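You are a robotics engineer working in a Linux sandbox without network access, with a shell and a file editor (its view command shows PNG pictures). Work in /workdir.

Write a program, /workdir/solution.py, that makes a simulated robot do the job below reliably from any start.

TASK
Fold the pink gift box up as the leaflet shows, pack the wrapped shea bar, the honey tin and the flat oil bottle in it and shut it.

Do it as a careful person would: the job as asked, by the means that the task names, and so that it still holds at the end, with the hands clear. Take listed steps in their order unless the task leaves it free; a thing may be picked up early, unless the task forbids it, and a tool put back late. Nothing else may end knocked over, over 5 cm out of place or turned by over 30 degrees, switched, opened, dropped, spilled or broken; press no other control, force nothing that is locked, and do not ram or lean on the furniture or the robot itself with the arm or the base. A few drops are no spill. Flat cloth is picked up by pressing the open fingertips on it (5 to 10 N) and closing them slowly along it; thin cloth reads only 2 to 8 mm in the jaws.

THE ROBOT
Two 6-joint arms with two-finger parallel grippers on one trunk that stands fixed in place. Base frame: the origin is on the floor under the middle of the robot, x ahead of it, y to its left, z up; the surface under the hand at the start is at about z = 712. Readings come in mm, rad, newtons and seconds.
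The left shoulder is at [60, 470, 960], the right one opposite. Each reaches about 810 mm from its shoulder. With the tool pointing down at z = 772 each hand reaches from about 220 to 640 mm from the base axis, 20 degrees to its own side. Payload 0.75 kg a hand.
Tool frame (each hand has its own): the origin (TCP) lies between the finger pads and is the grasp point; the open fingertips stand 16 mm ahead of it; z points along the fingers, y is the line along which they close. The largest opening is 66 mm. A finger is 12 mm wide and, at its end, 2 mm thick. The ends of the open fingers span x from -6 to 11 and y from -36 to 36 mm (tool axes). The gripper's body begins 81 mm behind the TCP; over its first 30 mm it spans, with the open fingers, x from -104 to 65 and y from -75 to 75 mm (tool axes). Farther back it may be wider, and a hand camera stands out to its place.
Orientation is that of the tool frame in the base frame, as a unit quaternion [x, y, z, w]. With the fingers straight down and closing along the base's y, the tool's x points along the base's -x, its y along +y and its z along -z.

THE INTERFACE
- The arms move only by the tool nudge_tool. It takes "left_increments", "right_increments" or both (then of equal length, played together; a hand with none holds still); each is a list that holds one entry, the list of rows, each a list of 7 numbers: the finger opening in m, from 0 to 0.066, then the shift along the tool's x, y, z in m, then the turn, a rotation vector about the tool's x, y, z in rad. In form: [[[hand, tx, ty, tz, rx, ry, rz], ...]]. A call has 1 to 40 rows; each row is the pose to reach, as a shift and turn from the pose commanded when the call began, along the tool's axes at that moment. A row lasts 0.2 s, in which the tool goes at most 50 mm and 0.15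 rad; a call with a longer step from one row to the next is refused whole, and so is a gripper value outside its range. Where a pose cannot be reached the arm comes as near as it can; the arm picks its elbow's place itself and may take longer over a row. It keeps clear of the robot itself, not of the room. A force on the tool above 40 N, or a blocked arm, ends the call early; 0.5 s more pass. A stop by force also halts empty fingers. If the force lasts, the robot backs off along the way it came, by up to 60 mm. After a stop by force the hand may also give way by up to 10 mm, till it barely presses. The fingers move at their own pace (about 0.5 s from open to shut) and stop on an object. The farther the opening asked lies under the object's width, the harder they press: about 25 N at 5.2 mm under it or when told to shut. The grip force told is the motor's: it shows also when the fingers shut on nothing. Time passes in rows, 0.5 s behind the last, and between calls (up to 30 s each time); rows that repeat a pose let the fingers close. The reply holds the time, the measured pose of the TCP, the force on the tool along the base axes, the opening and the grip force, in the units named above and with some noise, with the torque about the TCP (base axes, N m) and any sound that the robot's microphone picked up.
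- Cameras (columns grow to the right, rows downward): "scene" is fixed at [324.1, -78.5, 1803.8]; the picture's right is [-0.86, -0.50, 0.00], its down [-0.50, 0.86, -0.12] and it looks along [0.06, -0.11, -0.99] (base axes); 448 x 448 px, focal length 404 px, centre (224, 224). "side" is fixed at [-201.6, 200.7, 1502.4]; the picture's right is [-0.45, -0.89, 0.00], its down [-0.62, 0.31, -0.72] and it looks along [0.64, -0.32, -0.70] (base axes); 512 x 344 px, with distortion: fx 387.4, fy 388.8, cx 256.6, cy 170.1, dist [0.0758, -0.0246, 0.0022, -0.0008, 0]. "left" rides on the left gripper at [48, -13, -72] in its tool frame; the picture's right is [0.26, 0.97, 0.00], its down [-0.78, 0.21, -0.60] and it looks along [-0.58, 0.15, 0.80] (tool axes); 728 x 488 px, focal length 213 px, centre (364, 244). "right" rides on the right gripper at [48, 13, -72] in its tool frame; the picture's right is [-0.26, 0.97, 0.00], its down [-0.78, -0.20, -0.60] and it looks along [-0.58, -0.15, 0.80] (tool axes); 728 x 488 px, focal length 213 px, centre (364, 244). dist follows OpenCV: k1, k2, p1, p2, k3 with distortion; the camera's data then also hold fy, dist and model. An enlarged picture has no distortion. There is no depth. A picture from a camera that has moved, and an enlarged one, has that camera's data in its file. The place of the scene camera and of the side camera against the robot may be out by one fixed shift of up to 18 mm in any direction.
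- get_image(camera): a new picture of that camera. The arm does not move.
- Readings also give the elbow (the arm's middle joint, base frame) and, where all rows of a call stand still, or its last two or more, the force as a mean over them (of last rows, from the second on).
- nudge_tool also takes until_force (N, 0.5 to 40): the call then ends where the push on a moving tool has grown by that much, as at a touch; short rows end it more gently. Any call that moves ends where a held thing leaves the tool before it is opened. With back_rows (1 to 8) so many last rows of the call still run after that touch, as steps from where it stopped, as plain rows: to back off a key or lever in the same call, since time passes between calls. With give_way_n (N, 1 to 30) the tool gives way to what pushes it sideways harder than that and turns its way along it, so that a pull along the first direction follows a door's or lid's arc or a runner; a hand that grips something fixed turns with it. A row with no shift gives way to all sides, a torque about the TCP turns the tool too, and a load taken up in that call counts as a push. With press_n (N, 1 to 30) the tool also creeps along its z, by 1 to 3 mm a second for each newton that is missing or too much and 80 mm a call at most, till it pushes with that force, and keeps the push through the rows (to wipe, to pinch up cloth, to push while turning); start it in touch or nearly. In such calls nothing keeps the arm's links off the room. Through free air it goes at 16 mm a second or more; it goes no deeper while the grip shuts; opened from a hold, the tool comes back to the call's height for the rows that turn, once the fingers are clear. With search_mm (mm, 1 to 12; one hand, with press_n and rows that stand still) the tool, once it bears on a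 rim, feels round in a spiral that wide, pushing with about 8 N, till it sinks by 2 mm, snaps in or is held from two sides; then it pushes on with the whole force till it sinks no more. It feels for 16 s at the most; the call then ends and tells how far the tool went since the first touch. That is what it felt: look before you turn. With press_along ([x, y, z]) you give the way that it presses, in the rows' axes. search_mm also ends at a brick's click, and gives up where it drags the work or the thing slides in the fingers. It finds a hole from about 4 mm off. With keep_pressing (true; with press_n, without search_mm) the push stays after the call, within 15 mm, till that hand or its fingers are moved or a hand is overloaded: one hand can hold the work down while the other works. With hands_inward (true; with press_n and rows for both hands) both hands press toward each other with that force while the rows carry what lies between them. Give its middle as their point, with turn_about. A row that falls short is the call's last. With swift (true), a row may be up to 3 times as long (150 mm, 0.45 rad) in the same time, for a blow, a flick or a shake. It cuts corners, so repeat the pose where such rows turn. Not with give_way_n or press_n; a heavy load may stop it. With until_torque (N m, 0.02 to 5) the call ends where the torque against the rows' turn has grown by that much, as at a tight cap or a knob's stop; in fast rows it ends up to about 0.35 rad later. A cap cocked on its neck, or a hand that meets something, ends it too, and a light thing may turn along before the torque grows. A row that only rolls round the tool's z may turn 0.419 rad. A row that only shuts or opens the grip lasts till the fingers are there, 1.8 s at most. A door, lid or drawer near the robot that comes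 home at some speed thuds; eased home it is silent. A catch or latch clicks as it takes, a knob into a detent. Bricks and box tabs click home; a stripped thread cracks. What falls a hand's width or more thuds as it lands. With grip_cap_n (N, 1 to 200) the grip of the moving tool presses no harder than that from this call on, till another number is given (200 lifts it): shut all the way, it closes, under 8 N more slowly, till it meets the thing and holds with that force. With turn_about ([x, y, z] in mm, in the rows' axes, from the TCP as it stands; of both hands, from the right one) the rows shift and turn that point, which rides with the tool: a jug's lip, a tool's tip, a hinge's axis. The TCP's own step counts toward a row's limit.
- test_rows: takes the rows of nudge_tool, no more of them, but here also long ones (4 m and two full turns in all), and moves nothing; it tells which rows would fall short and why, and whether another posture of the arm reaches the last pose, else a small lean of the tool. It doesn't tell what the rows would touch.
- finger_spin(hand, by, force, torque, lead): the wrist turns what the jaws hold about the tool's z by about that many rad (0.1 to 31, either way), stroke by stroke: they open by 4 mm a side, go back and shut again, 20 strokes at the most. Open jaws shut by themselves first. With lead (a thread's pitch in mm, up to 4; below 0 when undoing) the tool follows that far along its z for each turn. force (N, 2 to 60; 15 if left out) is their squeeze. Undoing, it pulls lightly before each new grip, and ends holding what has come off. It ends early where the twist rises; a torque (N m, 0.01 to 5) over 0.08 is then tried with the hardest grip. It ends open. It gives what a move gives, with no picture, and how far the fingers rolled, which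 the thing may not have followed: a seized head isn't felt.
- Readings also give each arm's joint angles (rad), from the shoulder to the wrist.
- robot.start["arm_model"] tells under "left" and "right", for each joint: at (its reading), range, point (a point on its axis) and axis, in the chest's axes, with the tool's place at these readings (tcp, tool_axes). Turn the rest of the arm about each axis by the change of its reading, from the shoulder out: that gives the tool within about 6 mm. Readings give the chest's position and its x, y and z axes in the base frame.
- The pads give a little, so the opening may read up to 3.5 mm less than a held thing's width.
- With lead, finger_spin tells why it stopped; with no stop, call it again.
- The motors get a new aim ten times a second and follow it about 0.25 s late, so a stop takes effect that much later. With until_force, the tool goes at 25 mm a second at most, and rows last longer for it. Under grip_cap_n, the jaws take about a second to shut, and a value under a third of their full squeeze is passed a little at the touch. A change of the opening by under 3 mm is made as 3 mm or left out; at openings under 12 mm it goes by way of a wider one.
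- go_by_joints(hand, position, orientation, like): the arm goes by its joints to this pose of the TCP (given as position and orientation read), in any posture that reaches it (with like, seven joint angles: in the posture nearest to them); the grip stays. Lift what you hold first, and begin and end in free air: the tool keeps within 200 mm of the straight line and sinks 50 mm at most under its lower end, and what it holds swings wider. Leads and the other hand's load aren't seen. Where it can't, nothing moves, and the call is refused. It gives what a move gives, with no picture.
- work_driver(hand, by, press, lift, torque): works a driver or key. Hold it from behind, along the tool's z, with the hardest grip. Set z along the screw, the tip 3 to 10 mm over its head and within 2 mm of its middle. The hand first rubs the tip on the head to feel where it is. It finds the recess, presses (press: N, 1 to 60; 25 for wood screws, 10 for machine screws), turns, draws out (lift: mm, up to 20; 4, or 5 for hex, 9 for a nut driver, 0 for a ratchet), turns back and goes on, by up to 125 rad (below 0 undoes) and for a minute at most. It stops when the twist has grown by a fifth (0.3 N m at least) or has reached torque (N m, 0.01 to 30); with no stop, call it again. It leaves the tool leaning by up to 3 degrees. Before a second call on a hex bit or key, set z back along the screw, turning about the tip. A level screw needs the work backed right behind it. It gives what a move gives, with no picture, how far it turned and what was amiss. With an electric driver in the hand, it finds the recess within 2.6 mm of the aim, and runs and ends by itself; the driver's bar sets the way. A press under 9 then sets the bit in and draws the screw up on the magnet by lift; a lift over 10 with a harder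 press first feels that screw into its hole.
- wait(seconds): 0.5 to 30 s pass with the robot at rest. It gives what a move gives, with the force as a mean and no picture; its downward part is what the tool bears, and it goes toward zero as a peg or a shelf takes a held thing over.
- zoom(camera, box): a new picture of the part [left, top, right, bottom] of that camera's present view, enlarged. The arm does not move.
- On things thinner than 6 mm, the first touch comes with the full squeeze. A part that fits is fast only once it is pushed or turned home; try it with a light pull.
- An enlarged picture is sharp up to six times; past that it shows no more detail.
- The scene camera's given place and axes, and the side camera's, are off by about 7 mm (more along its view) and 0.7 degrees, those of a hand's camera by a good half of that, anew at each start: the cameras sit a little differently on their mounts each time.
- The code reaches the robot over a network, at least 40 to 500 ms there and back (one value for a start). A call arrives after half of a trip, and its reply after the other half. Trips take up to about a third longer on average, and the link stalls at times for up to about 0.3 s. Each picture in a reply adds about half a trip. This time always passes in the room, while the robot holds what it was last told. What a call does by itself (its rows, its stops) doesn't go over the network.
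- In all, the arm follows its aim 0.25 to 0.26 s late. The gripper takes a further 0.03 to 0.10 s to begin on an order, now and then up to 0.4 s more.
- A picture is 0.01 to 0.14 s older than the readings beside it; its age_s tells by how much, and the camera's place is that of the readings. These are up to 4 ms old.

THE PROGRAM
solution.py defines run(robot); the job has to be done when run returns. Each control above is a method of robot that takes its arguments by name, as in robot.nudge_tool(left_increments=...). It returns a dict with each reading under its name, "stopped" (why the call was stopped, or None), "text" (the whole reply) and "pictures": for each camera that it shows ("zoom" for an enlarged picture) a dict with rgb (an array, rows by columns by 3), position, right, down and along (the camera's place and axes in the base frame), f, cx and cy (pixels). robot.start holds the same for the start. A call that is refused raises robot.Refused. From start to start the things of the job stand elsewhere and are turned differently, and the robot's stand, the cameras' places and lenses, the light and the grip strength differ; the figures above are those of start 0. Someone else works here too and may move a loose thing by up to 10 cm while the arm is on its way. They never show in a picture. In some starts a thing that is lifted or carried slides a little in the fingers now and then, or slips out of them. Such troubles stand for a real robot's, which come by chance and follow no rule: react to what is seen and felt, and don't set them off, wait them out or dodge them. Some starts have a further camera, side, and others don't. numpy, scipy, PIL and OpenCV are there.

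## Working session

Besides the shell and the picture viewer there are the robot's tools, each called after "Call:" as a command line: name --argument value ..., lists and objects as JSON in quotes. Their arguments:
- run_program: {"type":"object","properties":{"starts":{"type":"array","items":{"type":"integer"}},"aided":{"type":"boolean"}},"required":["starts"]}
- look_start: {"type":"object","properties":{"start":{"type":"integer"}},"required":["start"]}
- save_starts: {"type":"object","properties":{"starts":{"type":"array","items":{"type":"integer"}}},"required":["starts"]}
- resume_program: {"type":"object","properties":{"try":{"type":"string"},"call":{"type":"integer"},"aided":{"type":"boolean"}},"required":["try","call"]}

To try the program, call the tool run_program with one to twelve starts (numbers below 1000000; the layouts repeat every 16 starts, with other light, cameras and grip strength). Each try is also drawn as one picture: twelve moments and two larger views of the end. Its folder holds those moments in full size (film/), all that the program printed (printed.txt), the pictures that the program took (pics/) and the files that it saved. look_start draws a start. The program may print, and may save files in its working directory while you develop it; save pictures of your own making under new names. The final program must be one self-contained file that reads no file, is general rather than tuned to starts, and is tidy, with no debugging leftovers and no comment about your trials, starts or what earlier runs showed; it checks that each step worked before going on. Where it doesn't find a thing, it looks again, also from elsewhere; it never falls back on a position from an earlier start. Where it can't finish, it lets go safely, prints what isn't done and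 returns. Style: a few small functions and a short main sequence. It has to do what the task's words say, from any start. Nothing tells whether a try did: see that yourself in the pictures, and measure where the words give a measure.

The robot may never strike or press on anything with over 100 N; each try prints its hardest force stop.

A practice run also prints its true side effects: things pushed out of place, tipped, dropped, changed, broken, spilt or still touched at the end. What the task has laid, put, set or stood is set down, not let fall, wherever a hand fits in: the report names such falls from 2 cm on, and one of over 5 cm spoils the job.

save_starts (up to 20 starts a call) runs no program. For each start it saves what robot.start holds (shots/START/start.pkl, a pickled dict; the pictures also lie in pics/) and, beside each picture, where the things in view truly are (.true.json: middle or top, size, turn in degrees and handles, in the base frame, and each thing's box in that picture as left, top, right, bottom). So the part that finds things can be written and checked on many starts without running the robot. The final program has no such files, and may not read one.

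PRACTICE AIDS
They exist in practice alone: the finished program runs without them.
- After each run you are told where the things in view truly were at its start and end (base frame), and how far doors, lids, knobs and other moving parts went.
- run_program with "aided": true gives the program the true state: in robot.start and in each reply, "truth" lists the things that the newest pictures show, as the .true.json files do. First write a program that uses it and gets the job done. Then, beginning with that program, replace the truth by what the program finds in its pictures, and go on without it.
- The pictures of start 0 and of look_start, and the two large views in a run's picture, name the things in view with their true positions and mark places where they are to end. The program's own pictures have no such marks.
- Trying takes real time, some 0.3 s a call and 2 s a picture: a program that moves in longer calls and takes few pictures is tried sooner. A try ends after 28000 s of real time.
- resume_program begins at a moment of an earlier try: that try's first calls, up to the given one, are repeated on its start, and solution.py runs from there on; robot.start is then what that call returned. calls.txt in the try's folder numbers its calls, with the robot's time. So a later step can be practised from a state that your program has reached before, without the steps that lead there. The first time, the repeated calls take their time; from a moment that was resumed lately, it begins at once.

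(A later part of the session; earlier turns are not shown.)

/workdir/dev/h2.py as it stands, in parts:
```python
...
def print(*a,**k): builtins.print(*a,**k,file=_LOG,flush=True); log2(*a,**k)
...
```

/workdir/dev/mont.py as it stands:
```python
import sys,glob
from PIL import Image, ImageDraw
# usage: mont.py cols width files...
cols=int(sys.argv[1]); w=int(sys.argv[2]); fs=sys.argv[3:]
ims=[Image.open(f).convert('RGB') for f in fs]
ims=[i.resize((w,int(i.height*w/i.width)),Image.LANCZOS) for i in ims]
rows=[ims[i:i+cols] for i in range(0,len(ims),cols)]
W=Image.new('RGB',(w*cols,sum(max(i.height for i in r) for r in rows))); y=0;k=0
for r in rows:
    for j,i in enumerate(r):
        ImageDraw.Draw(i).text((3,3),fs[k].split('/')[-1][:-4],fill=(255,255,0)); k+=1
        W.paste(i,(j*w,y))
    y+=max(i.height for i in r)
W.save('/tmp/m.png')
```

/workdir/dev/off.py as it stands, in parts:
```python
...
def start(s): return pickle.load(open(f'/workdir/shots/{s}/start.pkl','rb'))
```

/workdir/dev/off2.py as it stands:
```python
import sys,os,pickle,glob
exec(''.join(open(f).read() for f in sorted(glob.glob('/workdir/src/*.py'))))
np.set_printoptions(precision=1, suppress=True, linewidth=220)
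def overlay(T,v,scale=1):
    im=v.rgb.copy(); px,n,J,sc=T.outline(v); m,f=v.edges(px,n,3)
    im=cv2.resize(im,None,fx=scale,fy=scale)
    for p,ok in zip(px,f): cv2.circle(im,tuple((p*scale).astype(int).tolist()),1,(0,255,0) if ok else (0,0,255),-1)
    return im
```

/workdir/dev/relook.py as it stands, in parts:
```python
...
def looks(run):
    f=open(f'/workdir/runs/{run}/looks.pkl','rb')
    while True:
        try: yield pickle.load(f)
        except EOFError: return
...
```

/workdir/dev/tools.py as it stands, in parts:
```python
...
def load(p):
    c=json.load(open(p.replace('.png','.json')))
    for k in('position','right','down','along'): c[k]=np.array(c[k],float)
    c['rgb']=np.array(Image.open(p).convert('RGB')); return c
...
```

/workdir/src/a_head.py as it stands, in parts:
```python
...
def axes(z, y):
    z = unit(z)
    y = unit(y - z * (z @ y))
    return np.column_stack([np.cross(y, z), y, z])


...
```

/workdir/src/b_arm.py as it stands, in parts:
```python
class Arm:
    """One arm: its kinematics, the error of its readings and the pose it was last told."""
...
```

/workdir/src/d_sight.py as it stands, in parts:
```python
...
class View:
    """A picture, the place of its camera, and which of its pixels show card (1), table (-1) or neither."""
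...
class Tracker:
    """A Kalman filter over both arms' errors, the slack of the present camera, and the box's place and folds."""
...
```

```bash
cd /workdir; awk '$1>=408 && $1<=441 || $1>=659 && $1<=670' runs/062_start15/log2.txt | cut -c1-190; echo;  awk '$1>=334 && $1<=338 || $1>=319 && $1<=326' runs/062_start11/log2.txt | cut -c1-170;  awk '$1>=306 && $1<=310' runs/062_start0/log2.txt | cut -c1-170; N=133 python3 dev/relook.py 062_start0; python3 dev/mont.py 1 1100 /tmp/o_133_*.png
```

```text
408 R 1150s press/hold [-1.2 35.1  5.4] e [-1.2  0.1 -0.1] F [ 0  2 17] w 12.1 0N (368 -25 713 y179 t0)
409 L 1158s travel/roll_front_in [ -52.9 -189.5   15.1] e [ 1.1 -1.6  0.2] F [-3  2  2] w 0.0 0N 
410 L 1159s roll_front_in/lock_front [ -53.8 -179.     5.4] e [ 0.2 -1.   0.6] F [-2  2  2] w 0.0 0N 
411 L 1161s roll_front_in/lock_front [ -53.3 -171.2    3.9] e [ 0.7 -3.3 -0.9] F [-4  5  2] w 0.0 0N IW=14
412 L 1164s roll_front_in/lock_front [ -53.6 -128.6   63.3] e [ 0.4 -3.8 -2.6] F [-2  1 -4] w 0.0 0N FW=28 WT=20 IW=30
413 L 1165s follow/roll_front_in [ -54.6 -111.2   74.8] e [-0.6 -4.1 -1.1] F [-5  6  2] w 0.0 0N FW=42
414 L 1167s follow/roll_front_in [-56.7 -92.3  81.6] e [-2.7 -1.3  0.8] F [-3  5  2] w 0.0 0N (368 -26 713 y179 t0) RS=80 LFE=81 FW=56
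415 L 1168s follow/roll_front_in [-57.3 -77.2  83.6] e [-3.3 -0.7  1.4] F [-3  5  2] w 0.0 0N LS=78 LFE=84 RFE=84 FW=68 WT=19 IW=29
416 L 1169s follow/roll_front_in [-54.3 -62.2  82.3] e [-0.3 -0.   1.5] F [-3  5  3] w 0.0 0N RS=79 LFE=87 RFE=87 FW=79
417 L 1171s follow/roll_front_in [-52.9 -52.   78. ] e [1.1 2.1 2. ] F [-2  6  4] w 3.9 0N LFE=91 RFE=91 FW=90 WT=18 IW=28
418 L 1173s follow/roll_front_in [-52.9 -50.9  73.3] e [1.1 4.5 4.4] F [-3  5  6] w 15.6 0N LFE=96 RFE=97 FW=92 WT=22 IW=33
419 L 1174s follow/roll_front_in [-52.8 -55.4  64.9] e [1.2 5.8 3.5] F [-4  3  6] w 33.9 0N LFE=97 RFE=95 FW=91 WT=28 IW=44
420 L 1176s follow/roll_front_in [-52.9 -61.8  54.1] e [1.1 3.1 0. ] F [-5  2  6] w 45.2 1N LS=80 RS=80 LFE=90 RFE=89 FW=86 WT=27 IW=71
421 L 1177s follow/roll_front_in [-53.1 -60.5  48.3] e [0.9 3.9 1.5] F [ 0 -2  6] w 42.5 1N LS=81 RS=81 FW=88 WT=24 IW=84
422 L 1179s follow/roll_front_in [-52.9 -61.3  42.9] e [1.1 3.3 3.2] F [ 0 -4  9] w 40.2 2N LS=82 RS=82 LFE=89 FW=89 WT=21 IW=97
423 L 1181s follow/roll_front_in [-52.9 -61.2  39.5] e [1.1 3.6 6.2] F [-2 -3 13] w 36.3 2N LS=83 RS=83 WT=23 IW=102
424 L 1182s follow/roll_front_in [-53.  -59.4  34.8] e [1.  5.9 7.2] F [ 1 -7 16] w 30.4 2N LS=84 RS=84 WT=27 IW=106
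425 L 1184s roll_front_in/lock_front [-53.  -61.8  32.4] e [ 1.   6.5 14.4] F [-3  4 26] w 19.5 33N (368 -25 713 y179 t0) LS=85 RS=85 LFE=90 RFE=90 WT=33 IW=115
408 1183s roll_front_in  (368 -25 713 y179 t0) LS=85 RS=85 LFE=90 RFE=90 LBE=81 RBE=85 FW=89 WT=33 IW=115
426 R 1185s withdraw/press_tabs_home [-1.  33.9  8.6] e [-1.  -1.1  3.1] F [ 1  1 -2] w 12.1 0N (368 -27 713 y179 t0) LS=87 RS=87 FW=90 WT=45 IW=125
427 R 1187s withdraw/press_tabs_home [-0.6 50.3 30.3] e [-0.6 -0.8  1.8] F [ 2  3 -3] w 12.1 0N (368 -27 714 y179 t0) LS=88 RS=88 FW=91 WT=58 IW=121
428 R 1188s press_tabs_home/lock_front [30.1 69.5 85. ] e [ 0.1 -0.5 -0. ] F [ 2  2 -2] w 0.0 0N FW=90 WT=59 IW=120
429 R 1195s travel/press_tabs_home [69.5  9.4 86. ] e [ 1.5 -0.6  1. ] F [-1 -4  1] w 0.0 0N WT=60
430 R 1196s press_tabs_home/lock_front [ 70.1 -63.8  68.5] e [2.1 0.2 0.5] F [-2 -5  2] w 0.0 0N 
431 R 1198s press_tabs_home/lock_front [ 69.6 -66.   54.8] e [ 1.6 -2.   0.8] F [-1 -2  2] w 0.0 0N 
432 R 1200s press_tabs_home/lock_front [ 69.4 -65.8  54.3] e [ 1.4 -1.8  1.3] F [ 1  3 16] w 0.0 0N 
433 R 1202s press_tabs_home/lock_front [ 69.5 -65.7  54.1] e [ 1.5 -1.7  1.9] F [ 1  3 22] w 0.0 0N IW=119
434 R 1203s press_tabs_home/lock_front [ 69.4 -65.6  54. ] e [ 1.4 -1.6  2.4] F [ 0  2 27] w 0.0 0N WT=61 IW=118
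435 R 1205s press_tabs_home/lock_front [ 69.7 -64.4  52.3] e [ 1.7 -0.4  1.2] F [ 1  4 32] w 0.0 0N LS=89 RS=89 WT=80 IW=100 BW=-1
436 R 1206s press_tabs_home/lock_front [ 69.7 -64.   52.2] e [1.7 0.  1.5] F [ 0 -2 33] w 0.0 0N (368 -28 714 y179 t0) WT=81 IW=99 BW=0
437 R 1208s withdraw/press_tabs_home [ 69.7 -65.2  54.6] e [ 1.7 -1.2  3.9] F [ 0  0 -2] w 0.0 0N WT=82
438 R 1210s withdraw/press_tabs_home [ 79.7 -64.7  78.7] e [ 2.1 -0.7  1.7] F [ 1  6 -2] w 0.0 0N 
439 R 1211s press_tabs_home/lock_front [67.3  9.9 87.3] e [-0.7 -0.1  2.3] F [ 2  4 -2] w 0.0 0N 
425 1211s press_tabs_home  (368 -28 714 y179 t0) LS=89 RS=89 LFE=90 RFE=90 LBE=81 RBE=85 FW=90 WT=82 IW=99
440 R 1217s travel/park [103.8 377.  286.8] e [ 2.2 -0.9 -1.2] F [2 1 1] w 0.0 0N (369 -28 714 y179 t0)
441 L 1219s withdraw/lock_front [-52.8 -66.5  17.9] e [ 1.2  1.8 -0.1] F [ 0  0 -2] w 30.4 0N WT=80
659 L 1794s withdraw/raise_back [ -6.5 -10.   31.9] e [0.3 0.9 0.9] F [ 3 -4 -2] w 65.9 0N 
660 L 1801s travel/press [ -0.4 -71.2  72.4] e [-0.4 -0.6  0.4] F [0 0 2] w 15.2 0N 
661 L 1803s touch/press [ -0.7 -70.6  54. ] e [-0.7 -0.  -0. ] F [-2  1  2] w 15.2 0N 
662 L 1805s touch/press [ -2.  -72.1  46.8] e [-2.  -1.5 -0.1] F [-1  2  4] w 15.2 0N 
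663 L 1806s press/swing_lid [ -2.2 -72.3  46. ] e [-2.2 -1.7 -0.9] F [ 0 -1 13] w 16.8 5N 
665 R 1820s travel/swing_lid [  1.2 310.6  12.8] e [1.2 0.8 0.7] F [-1  0  3] w 65.9 0N 
666 R 1822s guarded/swing_lid [  1.4 279.9  10.6] e [1.4 0.5 0.5] F [-1 -1  2] w 65.9 0N 
667 R 1823s guarded/swing_lid [ -0.4 259.7   8.9] e [-0.4  3.8  0.6] F [-4 -6 13] w 65.9 0N (366 -27 714 y176 t0)
668 R 1825s guarded/swing_lid [ -4.9 252.6   7.9] e [0. 0. 0.] F [1 2 2] w 65.9 0N (366 -27 713 y176 t0)
659 swing_lid  RAISED Stopped('stopped in row 3 (right hand): the force on the tool passed its limit at 40 N (the readings are from after the  (366 -27 713 y176 t0) LS=89 RS=89 LFE=90 RFE=90
669 L 1827s let_go/attempt [ -1.1 -72.6  47.1] e [ 1.  -0.5 -2.3] F [ 2 -2 -3] w 29.6 0N 
670 L 1829s let_go/attempt [ -1.4 -83.5  78.1] e [ 0.6 -1.4 -2.5] F [ 2 -1 -2] w 65.5 0N 

320 L 811s travel/pinch_and_lead [108.  -99.4  67.3] e [ 0.2  0.2 -0.5] F [ 0 -1  2] w 40.0 0N 
321 L 813s guarded/pinch_and_lead [ 102.1 -100.7   29.6] e [ 0.9 -1.1 -0.8] F [-3  3  1] w 40.0 0N 
322 L 816s pinch_and_lead/fold_ear [104.2 -99.5  29. ] e [ 3.1  0.2 -1.4] F [-4  3  2] w 2.2 20N (379 -24 714 y178 t0) RS=82 RFE=-15
324 L 828s pinch_and_lead/fold_ear [ 59.5 -56.   35.6] e [2.7 3.6 0.9] F [ 3 -7 -3] w 2.2 20N (379 -24 716 y178 t0) RS=84 RFE=104 BW=-2 LID=3
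325 L 830s withdraw/pinch_and_lead [ 56.7 -58.7  35.6] e [-0.1  0.9  0.9] F [ 2 -4 -2] w 18.0 0N (379 -24 714 y178 t0) RFE=91 BW=-1 LID=1
326 L 831s withdraw/pinch_and_lead [ 57.9 -60.9  62.8] e [-0.9 -1.3  0.2] F [ 2 -2 -1] w 18.0 0N RS=81 RFE=82
319 831s pinch_and_lead left  40 18 
326 837s look left RFE (372 -23 y178) err [-6.4  0.9] 0.2 RFE=83/82
335 L 848s travel/pinch_and_lead [-114.7  -91.3  145.2] e [-14.3   9.7  76.1] F [-12   9   6] w 40.3 0N 
336 L 850s guarded/pinch_and_lead [-103.9  -95.    64.1] e [-10.9   6.   32.3] F [-2  2  2] w 40.3 0N 
334 pinch_and_lead left  40 18 RAISED Stopped('the left hand was held back') (379 -24 714 y178 t0) LS=78 RS=81 LFE=-1 RFE=82 LBE=81 RBE=81 BW=-1 LID=1
337 L 851s let_go/attempt [-103.4  -95.3   65.4] e [ 0.5 -0.3 -1.7] F [ 3 -3  0] w 54.3 0N 
338 L 854s let_go/attempt [-103.4  -95.6   99.2] e [ 2.7 -0.  -2.8] F [ 2 -2  0] w 66.0 0N 
308 L 782s travel/pinch_and_lead [ 103.5 -100.2   69. ] e [0.4 0.8 0.5] F [ 0 -2  1] w 39.9 0N 
309 L 783s guarded/pinch_and_lead [ 100.9 -102.5   55.2] e [0. 0. 0.] F [0 2 1] w 39.9 0N 
306 pinch_and_lead left  40 18 RAISED Stopped('a pose was out of reach') (363 -24 714 y-180 t0) LS=77 RS=78 LFE=-1 LBE=80 RBE=81 FW=-1
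310 L 785s let_go/attempt [ 100.4 -102.2   54.8] e [-0.5  0.3 -3.5] F [ 1 -2 -1] w 54.0 0N 
062_start0 133 True 146/570 in 0.08 ar 0.05 s 8 [21.2  0.4] -5.0 LS=92/58
```

View /tmp/m.png

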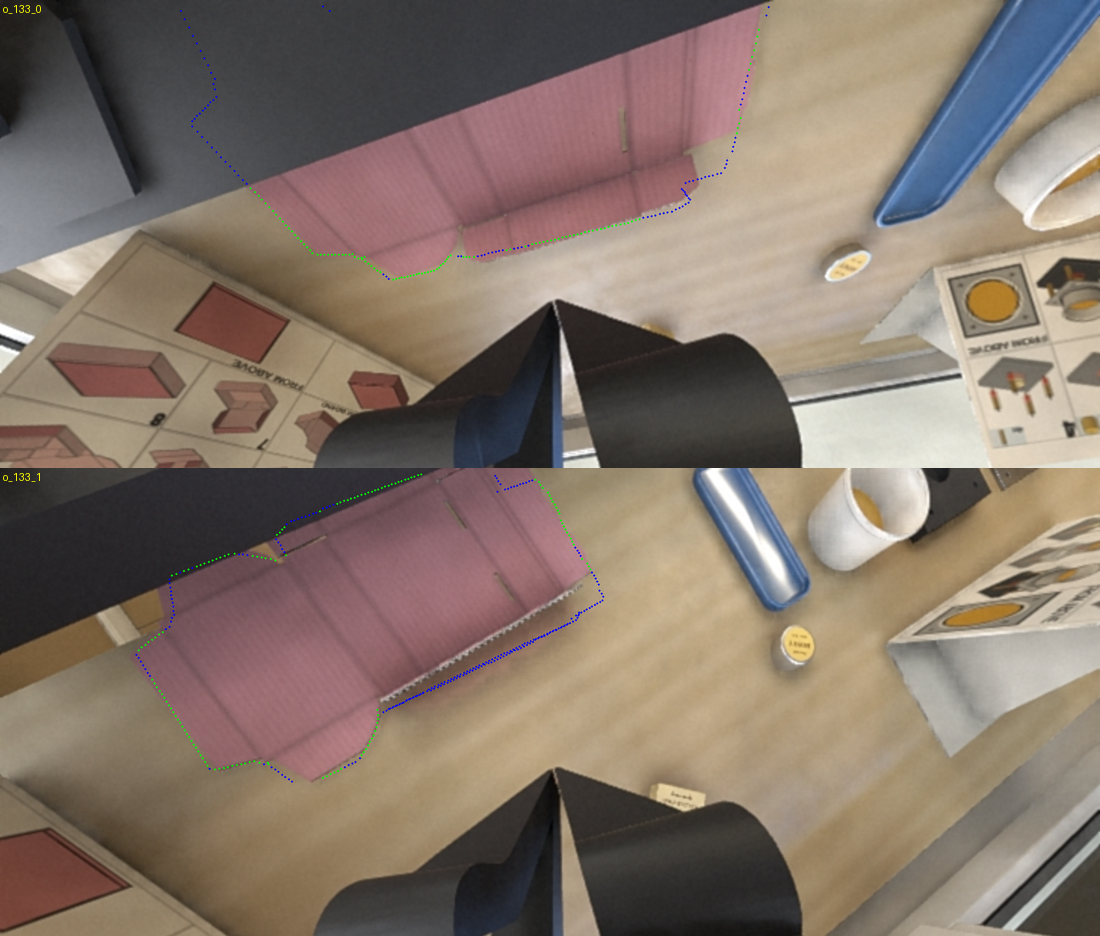

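```bash
cd /workdir; for r in 037 042 044 045 046 047 054 055; do echo == $r; cat runs/${r}_start15/log.txt runs/${r}_start15/printed.txt 2>/dev/null | grep -a "WT=" | sed -n '1p;$p' | cut -c1-260; cat runs/${r}_start15/log.txt runs/${r}_start15/printed.txt 2>/dev/null| grep -a -B2 -A3 "click" | cut -c1-220 | head -12; done; cat > /tmp/s.py <<'E'
exec(open('/workdir/dev/relook.py').read().split('for run in')[0])
run='062_start0'; start=pickle.load(open(f'/workdir/runs/{run}/start.pkl','rb')); arms={n:Arm(n,start) for n in('left','right')}; T=Tracker(list(arms.values()))
pics=[(j,json.load(open(j))) for j in sorted(glob.glob(f'/workdir/runs/{run}/pics/*.json')) if 'true' not in j]
d=next(d for d in looks(run) if d['n']==133); T.state[:]=d['state']; rays=[]
for (name,reading,pos),pts in zip(d['views'],([(0,185),(770,3)],[(0,132),(400,0)])):
    j,meta=min(pics,key=lambda p:np.linalg.norm(np.array(p[1]['position'])-pos)); a=arms[name]; a.read,a.q=reading
    v=View({**meta,'rgb':np.array(Image.open(j[:-4]+'png').convert('RGB'))},a)
    for p in pts:
        r=v.axes@np.r_[(np.array(p)*728/1100-v.centre)/v.f,1]; print([ (z,round((v.position+r*(z-v.position[2])/r[2])[0])) for z in (780,800,820,840,860)])
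E
python3 /tmp/s.py
```

```text
== 037
206 L 514s [   0.2 -143.5    2.3] e [ 0.2 -5.  -0.2] t1.6/2.0 F [-4  7 28] w 65.1 0N (355 -12 714 y-180 t0) LS=77 RS=84 LFE=85 RFE=85 RBE=85 WT=0 
236 look side (359 -31 714 y-180 t0) LS=77 RS=84 LFE=84 RFE=84 LBE=85 RBE=84 WT=6 IW=55
== 042
226 L 566s [   1.2 -110.7   78.2] e [ 0.2 -1.  -0.6] t-30.1/-30.0 F [-3  5  1] w 65.5 0N (358 -22 714 y180 t0) LS=77 RS=84 LFE=85 RFE=85 LBE=85 RBE=85 WT=5 IW=21 
261 look side (360 -20 714 y180 t0) LS=87 RS=87 LFE=90 RFE=90 LBE=85 RBE=84 FW=90 WT=60 IW=119
== 044
254 R 626s [70.  -2.2 80.9] e [ 1.  -2.2  0.9] t18.4/20.0 F [ 0 -4  0] w 0.0 4N (360 -19 714 y180 t0) LS=87 RS=87 RFE=90 LBE=85 RBE=84 FW=90 WT=59 IW=120 
262 look side (360 -20 714 y180 t0) LS=88 RS=88 RFE=89 LBE=85 RBE=84 FW=90 WT=70 IW=109
== 045
[ 0.6 -2.  31.5] (360 -20 714 y180 t0) LS=88 RS=88 RFE=90 LBE=85 RBE=84 FW=90 WT=81 IW=98
273 look side (360 -21 714 y-180 t0) LS=89 RS=89 RFE=90 LBE=85 RBE=84 FW=90 WT=88 IW=92
   TEXT ['heard: click, click']
[ 0.6 -2.  31.5] (360 -20 714 y180 t0) LS=88 RS=88 RFE=90 LBE=85 RBE=84 FW=90 WT=81 IW=98
[-0.9 -0.6 31.4] (360 -20 714 y180 t0) LS=89 RS=89 RFE=90 LBE=85 RBE=84 FW=90 WT=84 IW=96
[-0.7 -1.  32.3] (360 -20 714 y180 t0) LS=89 RS=89 RFE=89 LBE=85 RBE=84 FW=90 WT=86 IW=94
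== 046
274 R 664s [ 74.9 -58.5  85.8] e [  7.   12.7 -27.8] t15.8/17.8 F [ 1  1 -2] w 0.0 4N (356 -30 714 y-179 t0) LS=89 RS=89 RFE=89 LBE=85 RBE=84 FW=89 WT=86 IW=92 
338 look side (351 -29 713 y179 t0) LS=89 RS=89 RFE=89 LBE=85 RBE=84 FW=89 WT=86 IW=92 FLAP=67
== 047
338 R 839s [-91.2 199.8  33.2] e [-0.1 -0.2 -0.2] t4.6/4.5 F [-1  0  1] w 65.5 0N (351 -29 713 y179 t0) LS=89 RS=89 LFE=90 RFE=90 LBE=85 RBE=85 FW=89 WT=87 IW=92 BW=0 LID=0 FLAP=68 LW=24 RW=61 
369 look side (351 -29 713 y179 t0) LS=89 RS=89 LFE=90 RFE=90 LBE=85 RBE=85 FW=89 WT=86 IW=93 FLAP=87 LW=86 RW=83
== 054
385 look side (352 -29 713 y179 t0) LS=89 RS=89 LFE=90 RFE=90 LBE=86 RBE=85 FW=89 WT=86 IW=93 BW=21 FLAP=87 LW=86 RW=93
== (353 -27 714 y178 t1) LS=89 RS=89 LFE=91 RFE=91 LBE=86 RBE=85 FW=90 WT=90 IW=90 BW=91 LID=72 FLAP=97 LW=87 RW=93
== 055
406 look side (351 -25 713 y178 t0) LS=89 RS=89 LFE=90 RFE=90 LBE=86 RBE=85 FW=89 WT=86 IW=93 BW=90 LID=64 FLAP=108 LW=87 RW=93
== (350 -28 713 y178 t0) LS=90 RS=90 LFE=90 RFE=90 LBE=86 RBE=85 FW=89 WT=86 IW=93 BW=87 LID=91 FLAP=88 LW=88 RW=93
[(780, 144), (800, 142), (820, 140), (840, 138), (860, 137)]
[(780, 193), (800, 188), (820, 182), (840, 177), (860, 171)]
[(780, 152), (800, 176), (820, 200), (840, 223), (860, 247)]
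[(780, 172), (800, 195), (820, 217), (840, 240), (860, 262)]
```

```bash
cd /workdir && ls && wc -l src/*.py && cat src/a_head.py src/b_arm.py src/c_box.py
```

```text
__pycache__
dev
pics
runs
shots
solution.py
src
start0
  109 src/a_head.py
  147 src/b_arm.py
  102 src/c_box.py
  203 src/d_sight.py
   62 src/e_items.py
  148 src/f_rig.py
  101 src/g_look.py
  175 src/h_carry.py
  336 src/i_fold.py
   29 src/z_main.py
 1412 total
from contextlib import suppress
from itertools import compress, islice, product

import cv2
import numpy as np
from scipy.ndimage import map_coordinates
from scipy.spatial.transform import Rotation

UP = np.array([0.0, 0.0, 1.0])
TABLE = 712.0
CARD = 3.0
FLIP = np.diag([-1.0, -1.0, 1.0])  # half a turn about the tool's axis
TIP = np.array([3.0, 0.0, 16.0])  # middle of the shut fingertips, tool frame
BODY = np.array([[x, side * y, -81] for x, y in ((-104, 30), (-20, 75), (20, 75), (65, 30)) for side in (-1, 1)])
OUTERMOST = np.vstack([BODY, [(3, -42, 16), (3, 42, 16), (-108, 0, -135), (42, 0, -154), (0, 42, -154), (0, -42, -154)]]) - TIP
TRUNK = (180, 860)  # the robot's own body lies behind this x and below this z
JOINTS = [0, 1, 3, 4, 5, 6]
DEAD_BAND = np.radians([0.27, 0.13, 0.19, 0.14, 0.1, 0.33])  # lag of each unloaded joint through friction
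STIFFNESS = 1000 * np.array([70, 265, 210, 78, 55, 10])  # of each joint, N mm per rad
HAND = np.array([(0, y, -96, 24) for y in (-55, -20, 20, 55)] + [(0, y, -50, 22) for y in (-25, 25)]  # as balls
                + [(-45, 0, -105, 30), (-78, 0, -105, 34), (46, 0, -85, 27), (0, 0, -140, 40), (0, 0, -190, 40)])
FINGERS = np.array([(364, 184), (170, 212), (90, 330), (60, 420), (0, 420), (0, 488),  # hidden in a hand's picture
                    (728, 488), (728, 420), (668, 420), (638, 330), (558, 212)])


class Failed(Exception):
    """A step could not be done."""


class Stopped(Failed):
    """A move did not run its course."""


def unit(v):
    v = np.asarray(v, float)
    return v / np.linalg.norm(v)


def along(degrees):
    return np.array([np.cos(np.radians(degrees)), np.sin(np.radians(degrees))])


def azimuth(v):
    return np.degrees(np.arctan2(v[1], v[0]))


def turn(rotvec):
    return cv2.Rodrigues(np.asarray(rotvec, float))[0]


def turn_of(R):
    return Rotation.from_matrix(R).as_rotvec()


def spin(axis, degrees):
    return turn(unit(axis) * np.radians(degrees))


def axes(z, y):
    z = unit(z)
    y = unit(y - z * (z @ y))
    return np.column_stack([np.cross(y, z), y, z])


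def lean(azimuth, tilt, roll=0.0):
    """Tool pointing down with its wrist leaning towards an azimuth; at roll 0 the jaws close across the lean."""
    u = spin(UP, azimuth)[:, 0]
    t = np.radians(tilt)
    return axes(-u * np.sin(t) - UP * np.cos(t), np.cross(u, UP)) @ spin(UP, roll)


def swung(pose, point, axis, degrees, grip=None):
    """A pose turned about a line."""
    R = spin(axis, degrees)
    return point + R @ (pose[0] - point), R @ pose[1], pose[2] if grip is None else grip


def rows_between(a, b, shift, angle):
    """How many steps of at most that shift and angle lead from one pose to another."""
    return int(max(np.linalg.norm(b[0] - a[0]) / shift, np.linalg.norm(turn_of(b[1] @ a[1].T)) / angle)) + 1


def between(a, b, steps):
    """Evenly spaced poses after a, up to b."""
    swing = turn_of(b[1] @ a[1].T)
    return [(a[0] + (b[0] - a[0]) * t, turn(swing * t) @ a[1], b[2]) for t in np.arange(1, steps + 1) / steps]


def through(stages, steps):
    """Evenly spaced rows of numbers that lead through the given ones."""
    legs = zip(stages, stages[1:], np.broadcast_to(steps, len(stages) - 1))
    return np.vstack([np.linspace(a, b, count, endpoint=False) for a, b, count in legs] + [stages[-1]])


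def off_trunk(tip, R):
    """How far a hand keeps from the robot's own body."""
    return (tip + OUTERMOST @ R.T - [TRUNK[0], np.inf, TRUNK[1]]).max(1).min()


def spared(tip, R, margin):
    """The nearest place above and ahead at which a hand keeps that far from the robot's own body."""
    return tip + max(0, margin - off_trunk(tip, R)) * np.array([1, 0, 1])


def gap(path, other):
    """The least distance between two hands anywhere on their paths."""
    a, b = (np.vstack([tip + (HAND[:, :3] - TIP) @ R.T for tip, R, _ in poses]) for poses in (path, other))
    reach = np.tile(HAND[:, 3], len(path))[:, None] + np.tile(HAND[:, 3], len(other))
    return (np.linalg.norm(a[:, None] - b, axis=2) - reach).min()


class Arm:
    """One arm: its kinematics, the error of its readings and the pose it was last told."""

    def __init__(self, name, start):
        model = start["arm_model"][name]
        chest = np.array(start["chest position"], float)
        self.name = name
        self.side = 1 if name == "left" else -1
        self.eye = np.array([48, -13 * self.side, -72]) - TIP  # its camera, from the fingertips
        self.rest = np.array(model["at"])[JOINTS]
        self.range = np.array(model["range"])[JOINTS] + [0.04, -0.04]
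        self.range[[2, 4], 0] = 0.22  # clear of the stretched elbow and of the straight wrist
        self.points = np.array(model["point"])[JOINTS] + chest
        self.axes = np.array([unit(model["axis"][j]) for j in JOINTS])
        self.tcp = np.array(model["tcp"]) + chest
        self.tool = Rotation.from_matrix(np.array(model["tool_axes"]).T).as_matrix()
        self.error = np.zeros(18)  # joint zeros, base shift and turn, camera shift and turn
        self.update(start)
        self.push = np.zeros(3)  # force that the fingertips are to exert
        self.aim = (None, None, 66.0)
        self.rest_here()

    def update(self, reply):
        self.read = (np.array(reply[self.name + "_position"], float),
                     Rotation.from_quat(reply[self.name + "_orientation"]).as_matrix())
        self.q = np.array(reply[self.name + "_joint angles"])[JOINTS]
        self.width = reply[self.name + "_gripper_width"]
        self.squeeze = reply[self.name + "_gripper_force"]
        self.force = np.array(reply[self.name + "_force"], float)

    def chain(self, q):
        """TCP, tool axes, and a point and the direction of each joint's axis."""
        R, shift, points, directions = np.eye(3), np.zeros(3), [], []
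        for point, axis, angle in zip(self.points, self.axes, q - self.rest):
            points.append(R @ point + shift)
            directions.append(R @ axis)
            step = turn(axis * angle)
            shift = shift + R @ (point - step @ point)
            R = R @ step
        return R @ self.tcp + shift, R @ self.tool, np.array(points), np.array(directions)

    def effect(self, q, point):
        """How joint angles and a shift and turn of the arm's base move a point that rides on the tool."""
        _, _, points, directions = self.chain(q)
        eye = np.eye(3)
        return np.block([[np.cross(directions, point - points).T, eye, np.cross(eye, point - points[1]).T],
                         [directions.T, 0 * eye, eye]])

    def true_chain(self, q):
        p, R, points, directions = self.chain(q + self.error[:6])
        tilt = turn(self.error[9:12])
        return tilt @ (p - points[1]) + points[1] + self.error[6:9], tilt @ R, points, directions

    def corrected(self, read, q):
        """The true TCP and tool axes behind a reading."""
        p, R = self.chain(q)[:2]
        true_p, true_R = self.true_chain(q)[:2]
        return read[0] + true_p - p, true_R @ R.T @ read[1]

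    def pose(self):
        """Where the fingertips truly are, and the tool's axes."""
        p, R = self.corrected(self.read, self.q)
        return p + R @ TIP, R

    def solve(self, tip, R, q, bounded=False):
        """Joint angles near q that put the fingertips there, and by how much they miss.

        Bounded, the joints keep inside their ranges, and the tool rather leans than misses its place."""
        low, high = self.range.T if bounded else (-9, 9)
        weight = 30 if bounded else 200
        for _ in range(40):
            q = np.clip(q, low, high)
            p, now, points, directions = self.true_chain(q)
            p = p + now @ TIP
            miss = np.r_[tip - p, weight * turn_of(R @ now.T)]
            J = np.vstack([np.cross(directions, p - points).T, weight * directions.T])
            J = J * ~((q <= low) & (miss @ J < 0) | (q >= high) & (miss @ J > 0))
            step = np.linalg.solve(J.T @ J + 9 * np.eye(6), J.T @ miss)
            if np.abs(step).max() < 5e-5:
                break
            q = q + step * min(1, 0.4 / np.abs(step).max())
        return np.clip(q, low, high), np.linalg.norm(miss)

    def posture(self, tip, R):
        """Joint angles for a pose, elbow up and with the wrist unwound."""
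        away = tip - 216 * R[:, 2] - self.points[1]
        ahead = self.tcp - self.points[1]
        waist = self.rest[0] + np.arctan2(away[1], away[0]) - np.arctan2(ahead[1], ahead[0])
        q = np.array([waist, 0.6, 1.2, 0.0, 1.2, 0.0])
        q[5] = turn_of(self.chain(q)[1].T @ R)[2] * np.sign(self.axes[5] @ self.tool[:, 2])
        q = self.solve(tip, R, q)[0]
        return (q + np.pi) % (2 * np.pi) - np.pi

    def stretch(self, pose):
        """The distance from shoulder to wrist, as a share of the most."""
        wrist = pose[0] - 216 * pose[1][:, 2]
        return np.linalg.norm(wrist - self.points[1]) / np.linalg.norm(np.diff(self.points[[1, 2, 4]], axis=0), axis=1).sum()

    def room(self, path):
        """How far, in rad, a path keeps from the ends of the joints' ranges; below zero if it is out of reach."""
        q, least = self.posture(*path[0][:2]), np.inf
        for tip, R, _ in path:
            q, miss = self.solve(tip, R, q)
            least = min(least, (q - self.range[:, 0]).min(), (self.range[:, 1] - q).min(), 1 - miss, off_trunk(tip, R) / 100)
        return least

    def best_roll(self, path):
        """Of the two rolls that give the same grip, the path in that one which leaves the joints more room."""
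        return max(([(tip, R @ roll, grip) for tip, R, grip in path] for roll in (np.eye(3), FLIP)), key=self.room)

    def trail(self):
        return np.linalg.norm(self.pose()[0] - self.aim[0])

    def sag(self, q):
        """How far each joint gives under the arm's own weight."""
        p, R, points, directions = self.chain(q)
        weights = ((points[2], 9.1, 2), (points[4], 4.9, 3), (p - 90 * R[:, 2] - 2 * R[:, 0], 2.6, 6))
        return sum((np.cross(at - points, -weight * UP) * directions).sum(1) * (np.arange(6) < borne)
                   for at, weight, borne in weights) / STIFFNESS

    def rest_here(self):
        """Guesses from the readings what the motors aim at, as is needed after a stop."""
        self.told, self.sure = self.chain(self.q - self.sag(self.q))[:2], False
        self.aim_q, self.lag, self.strain = self.q, np.zeros(6), np.zeros(6)
        self.aim = (*self.pose(), self.aim[2])

    def line(self, tip=None, R=None, grip=None, speed=30, start=None):
        """Evenly spaced poses from the present aim (or from start) to a new one."""
        start = start or self.aim
        end = [old if new is None else new for old, new in zip(start, (tip, R, grip))]
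        return between(start, end, rows_between(start, end, speed, min(0.11, speed / 100)))

    def commands(self, path):
        """The poses to tell the motors so that the fingertips follow a path in spite of errors and friction."""
        out = []
        for tip, R, grip in path:
            q, miss = self.solve(tip, R, self.aim_q)
            if miss > 1 or (np.minimum(q - self.range[:, 0], self.range[:, 1] - q) < 0).any():
                q = self.solve(tip, R, self.aim_q, bounded=True)[0]
            strain = self.effect(q, tip)[:3, :6].T @ self.push / STIFFNESS
            self.lag = np.clip(self.lag + (q + strain - self.aim_q - self.strain) / np.radians(0.15), -1, 1)
            self.aim_q, self.strain = q, strain
            sag = self.sag(q)
            out.append((*self.chain(q + strain - sag + self.lag * (DEAD_BAND + 0.56 * np.abs(sag)))[:2], grip))
        return out


def mirrored(half):
    return half + [(-x, y) for x, y in half[::-1]]


def blank():
    """The panels of the flat blank: parent, a point of the crease, the way out from the crease, and outline."""
    panels = {
        "base": (None, None, None, mirrored([(86.5, -71.7), (86.5, 71.6)])),
        "front": ("base", (0, -71.7), (0, -1), mirrored([(87.5, -119.8), (87.5, -71.7)])),
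        "top": ("front", (0, -119.8), (0, -1), mirrored([(83.3, -126.7), (83.5, -119.8)])),
        "inner": ("top", (0, -126.7), (0, -1), mirrored(
            [(29.5, -172.5), (31, -175.5), (63.5, -175.5), (65, -172.5), (80.7, -172.5), (83.3, -126.7)])),
        "back": ("base", (0, 71.6), (0, 1), mirrored([(87.5, 71.6), (87.5, 119.5)])),
        "lid": ("back", (0, 119.5), (0, 1), mirrored([(83, 119.5), (83, 252.4)])),
        "flap": ("lid", (0, 252.4), (0, 1), mirrored([(77, 252.4), (66, 294.5)]))}
    for sx in (1, -1):
        def half(outline):
            return [(sx * x, y) for x, y in outline[::sx]]
        panels["side", sx] = ("base", (86.5 * sx, 0), (sx, 0), half([(86.5, -69), (134.8, -69), (134.8, 69), (86.5, 69)]))
        panels["ear", sx, -1] = (("side", sx), (0, -68), (0, -1), half(
            [(89.5, -128), (122.8, -128), (132.8, -108), (132.8, -68), (89.5, -68)]))
        panels["ear", sx, 1] = (("side", sx), (0, 68), (0, 1), half(
            [(89.5, 68), (132.8, 68), (132.8, 104.5), (122.8, 124.3), (89.5, 124.3)]))
        panels["wing", sx] = ("lid", (82.2 * sx, 0), (sx, 0), half(
            [(82.2, 126.5), (90, 129.5), (97, 134.5), (104, 141.5), (113, 155), (121.5, 170), (121.5, 232), (82.2, 247.5)]))
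    return panels


def rim(outline):
    """Points every 4 mm along an outline, with the outward direction at each."""
    rows = []
    for a, b in zip(np.array(outline), np.roll(outline, -1, 0)):
        way, length = unit(b - a), np.linalg.norm(b - a)
        rows += [(*(a + way * s), 0, way[1], -way[0], 0) for s in np.arange(2 + length % 4 / 2, length - 1.9, 4)]
    return np.array(rows)


PANELS = blank()
CREASES = list(PANELS)[1:]
RIMS = {name: rim(panel[3]) for name, panel in PANELS.items()}
SIDES = [("side", 1), ("side", -1)]
FLAPS = {"inner": (48.5, [(0, -124)]), "flap": (42, [(0, 252.4)]),  # how long each is, and where its crease may be worked
         **{("side", sx): (48.3, [(86.5 * sx, y) for y in (0, 22, -22, 44, -44)]) for sx in (1, -1)},
         **{("wing", sx): (39.3, [(82.2 * sx, 200)]) for sx in (1, -1)}}


class Box:
    """Place and folds of the box; its frame has x to its right, y to its back and its origin under the base's middle."""

    def __init__(self, x, y, yaw, angles=None):
        self.origin, self.yaw, self.R = np.array([x, y, TABLE]), yaw, spin(UP, yaw)
        self.angles = angles or dict.fromkeys(CREASES, 0.0)

    def at(self, x, y, z=0.0):
        return self.origin + self.R @ [x, y, z]

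    def way(self, x, y, z=0.0):
        return self.R @ unit([x, y, z])

    def frames(self):
        """For each panel, the turn and shift that lead from the flat blank to the room, and the creases that carry it."""
        frames = {"base": (self.R, self.at(0, 0, CARD / 2), {})}
        for name in CREASES:
            parent, point, out, _ = PANELS[name]
            R, shift, creases = frames[parent]
            point, axis = np.array([*point, 0]), np.array([out[1], -out[0], 0])
            fold = turn(axis * np.radians(self.angles[name]))
            frames[name] = (R @ fold, shift + R @ (point - fold @ point), {**creases, name: (shift + R @ point, R @ axis)})
        return frames

    def faces(self):
        """The corners of both faces of every panel."""
        return [np.array(PANELS[name][3]) @ R[:, :2].T + shift + side * CARD / 2 * R[:, 2]
                for name, (R, shift, _) in self.frames().items() for side in (-1, 1)]

    def rims(self):
        return np.vstack([RIMS[name][:, :3] @ R.T + shift for name, (R, shift, _) in self.frames().items()])

    def cover(self):
        """Points of the table that lie under the box."""
        middles = [face.mean(0) for face in self.faces()[::2]]
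        return np.vstack([self.rims()[::2], middles])[:, :2]

    def local(self, points):
        """Points on the table as seen in the box's frame."""
        return (points - self.origin[:2]) @ self.R[:2, :2]

    def on(self, name, point, folds, tool=np.eye(3)):
        """Where a point and axes that ride on a panel of the blank come to be with some creases folded otherwise."""
        R, shift, _ = Box(*self.origin[:2], self.yaw, {**self.angles, **folds}).frames()[name]
        return R @ point + shift, R @ tool

    def towards(self, goal, share):
        """The box that share of the way to another place."""
        x, y, _ = self.origin + share * (goal.origin - self.origin)
        return Box(x, y, self.yaw + share * ((goal.yaw - self.yaw + 180) % 360 - 180), self.angles)


SIDE_PLACE = Box(385, -105, 180)  # here the right hand reaches both sides
WORKPLACE = Box(362, -24, 180)  # here both hands reach all the rest
```

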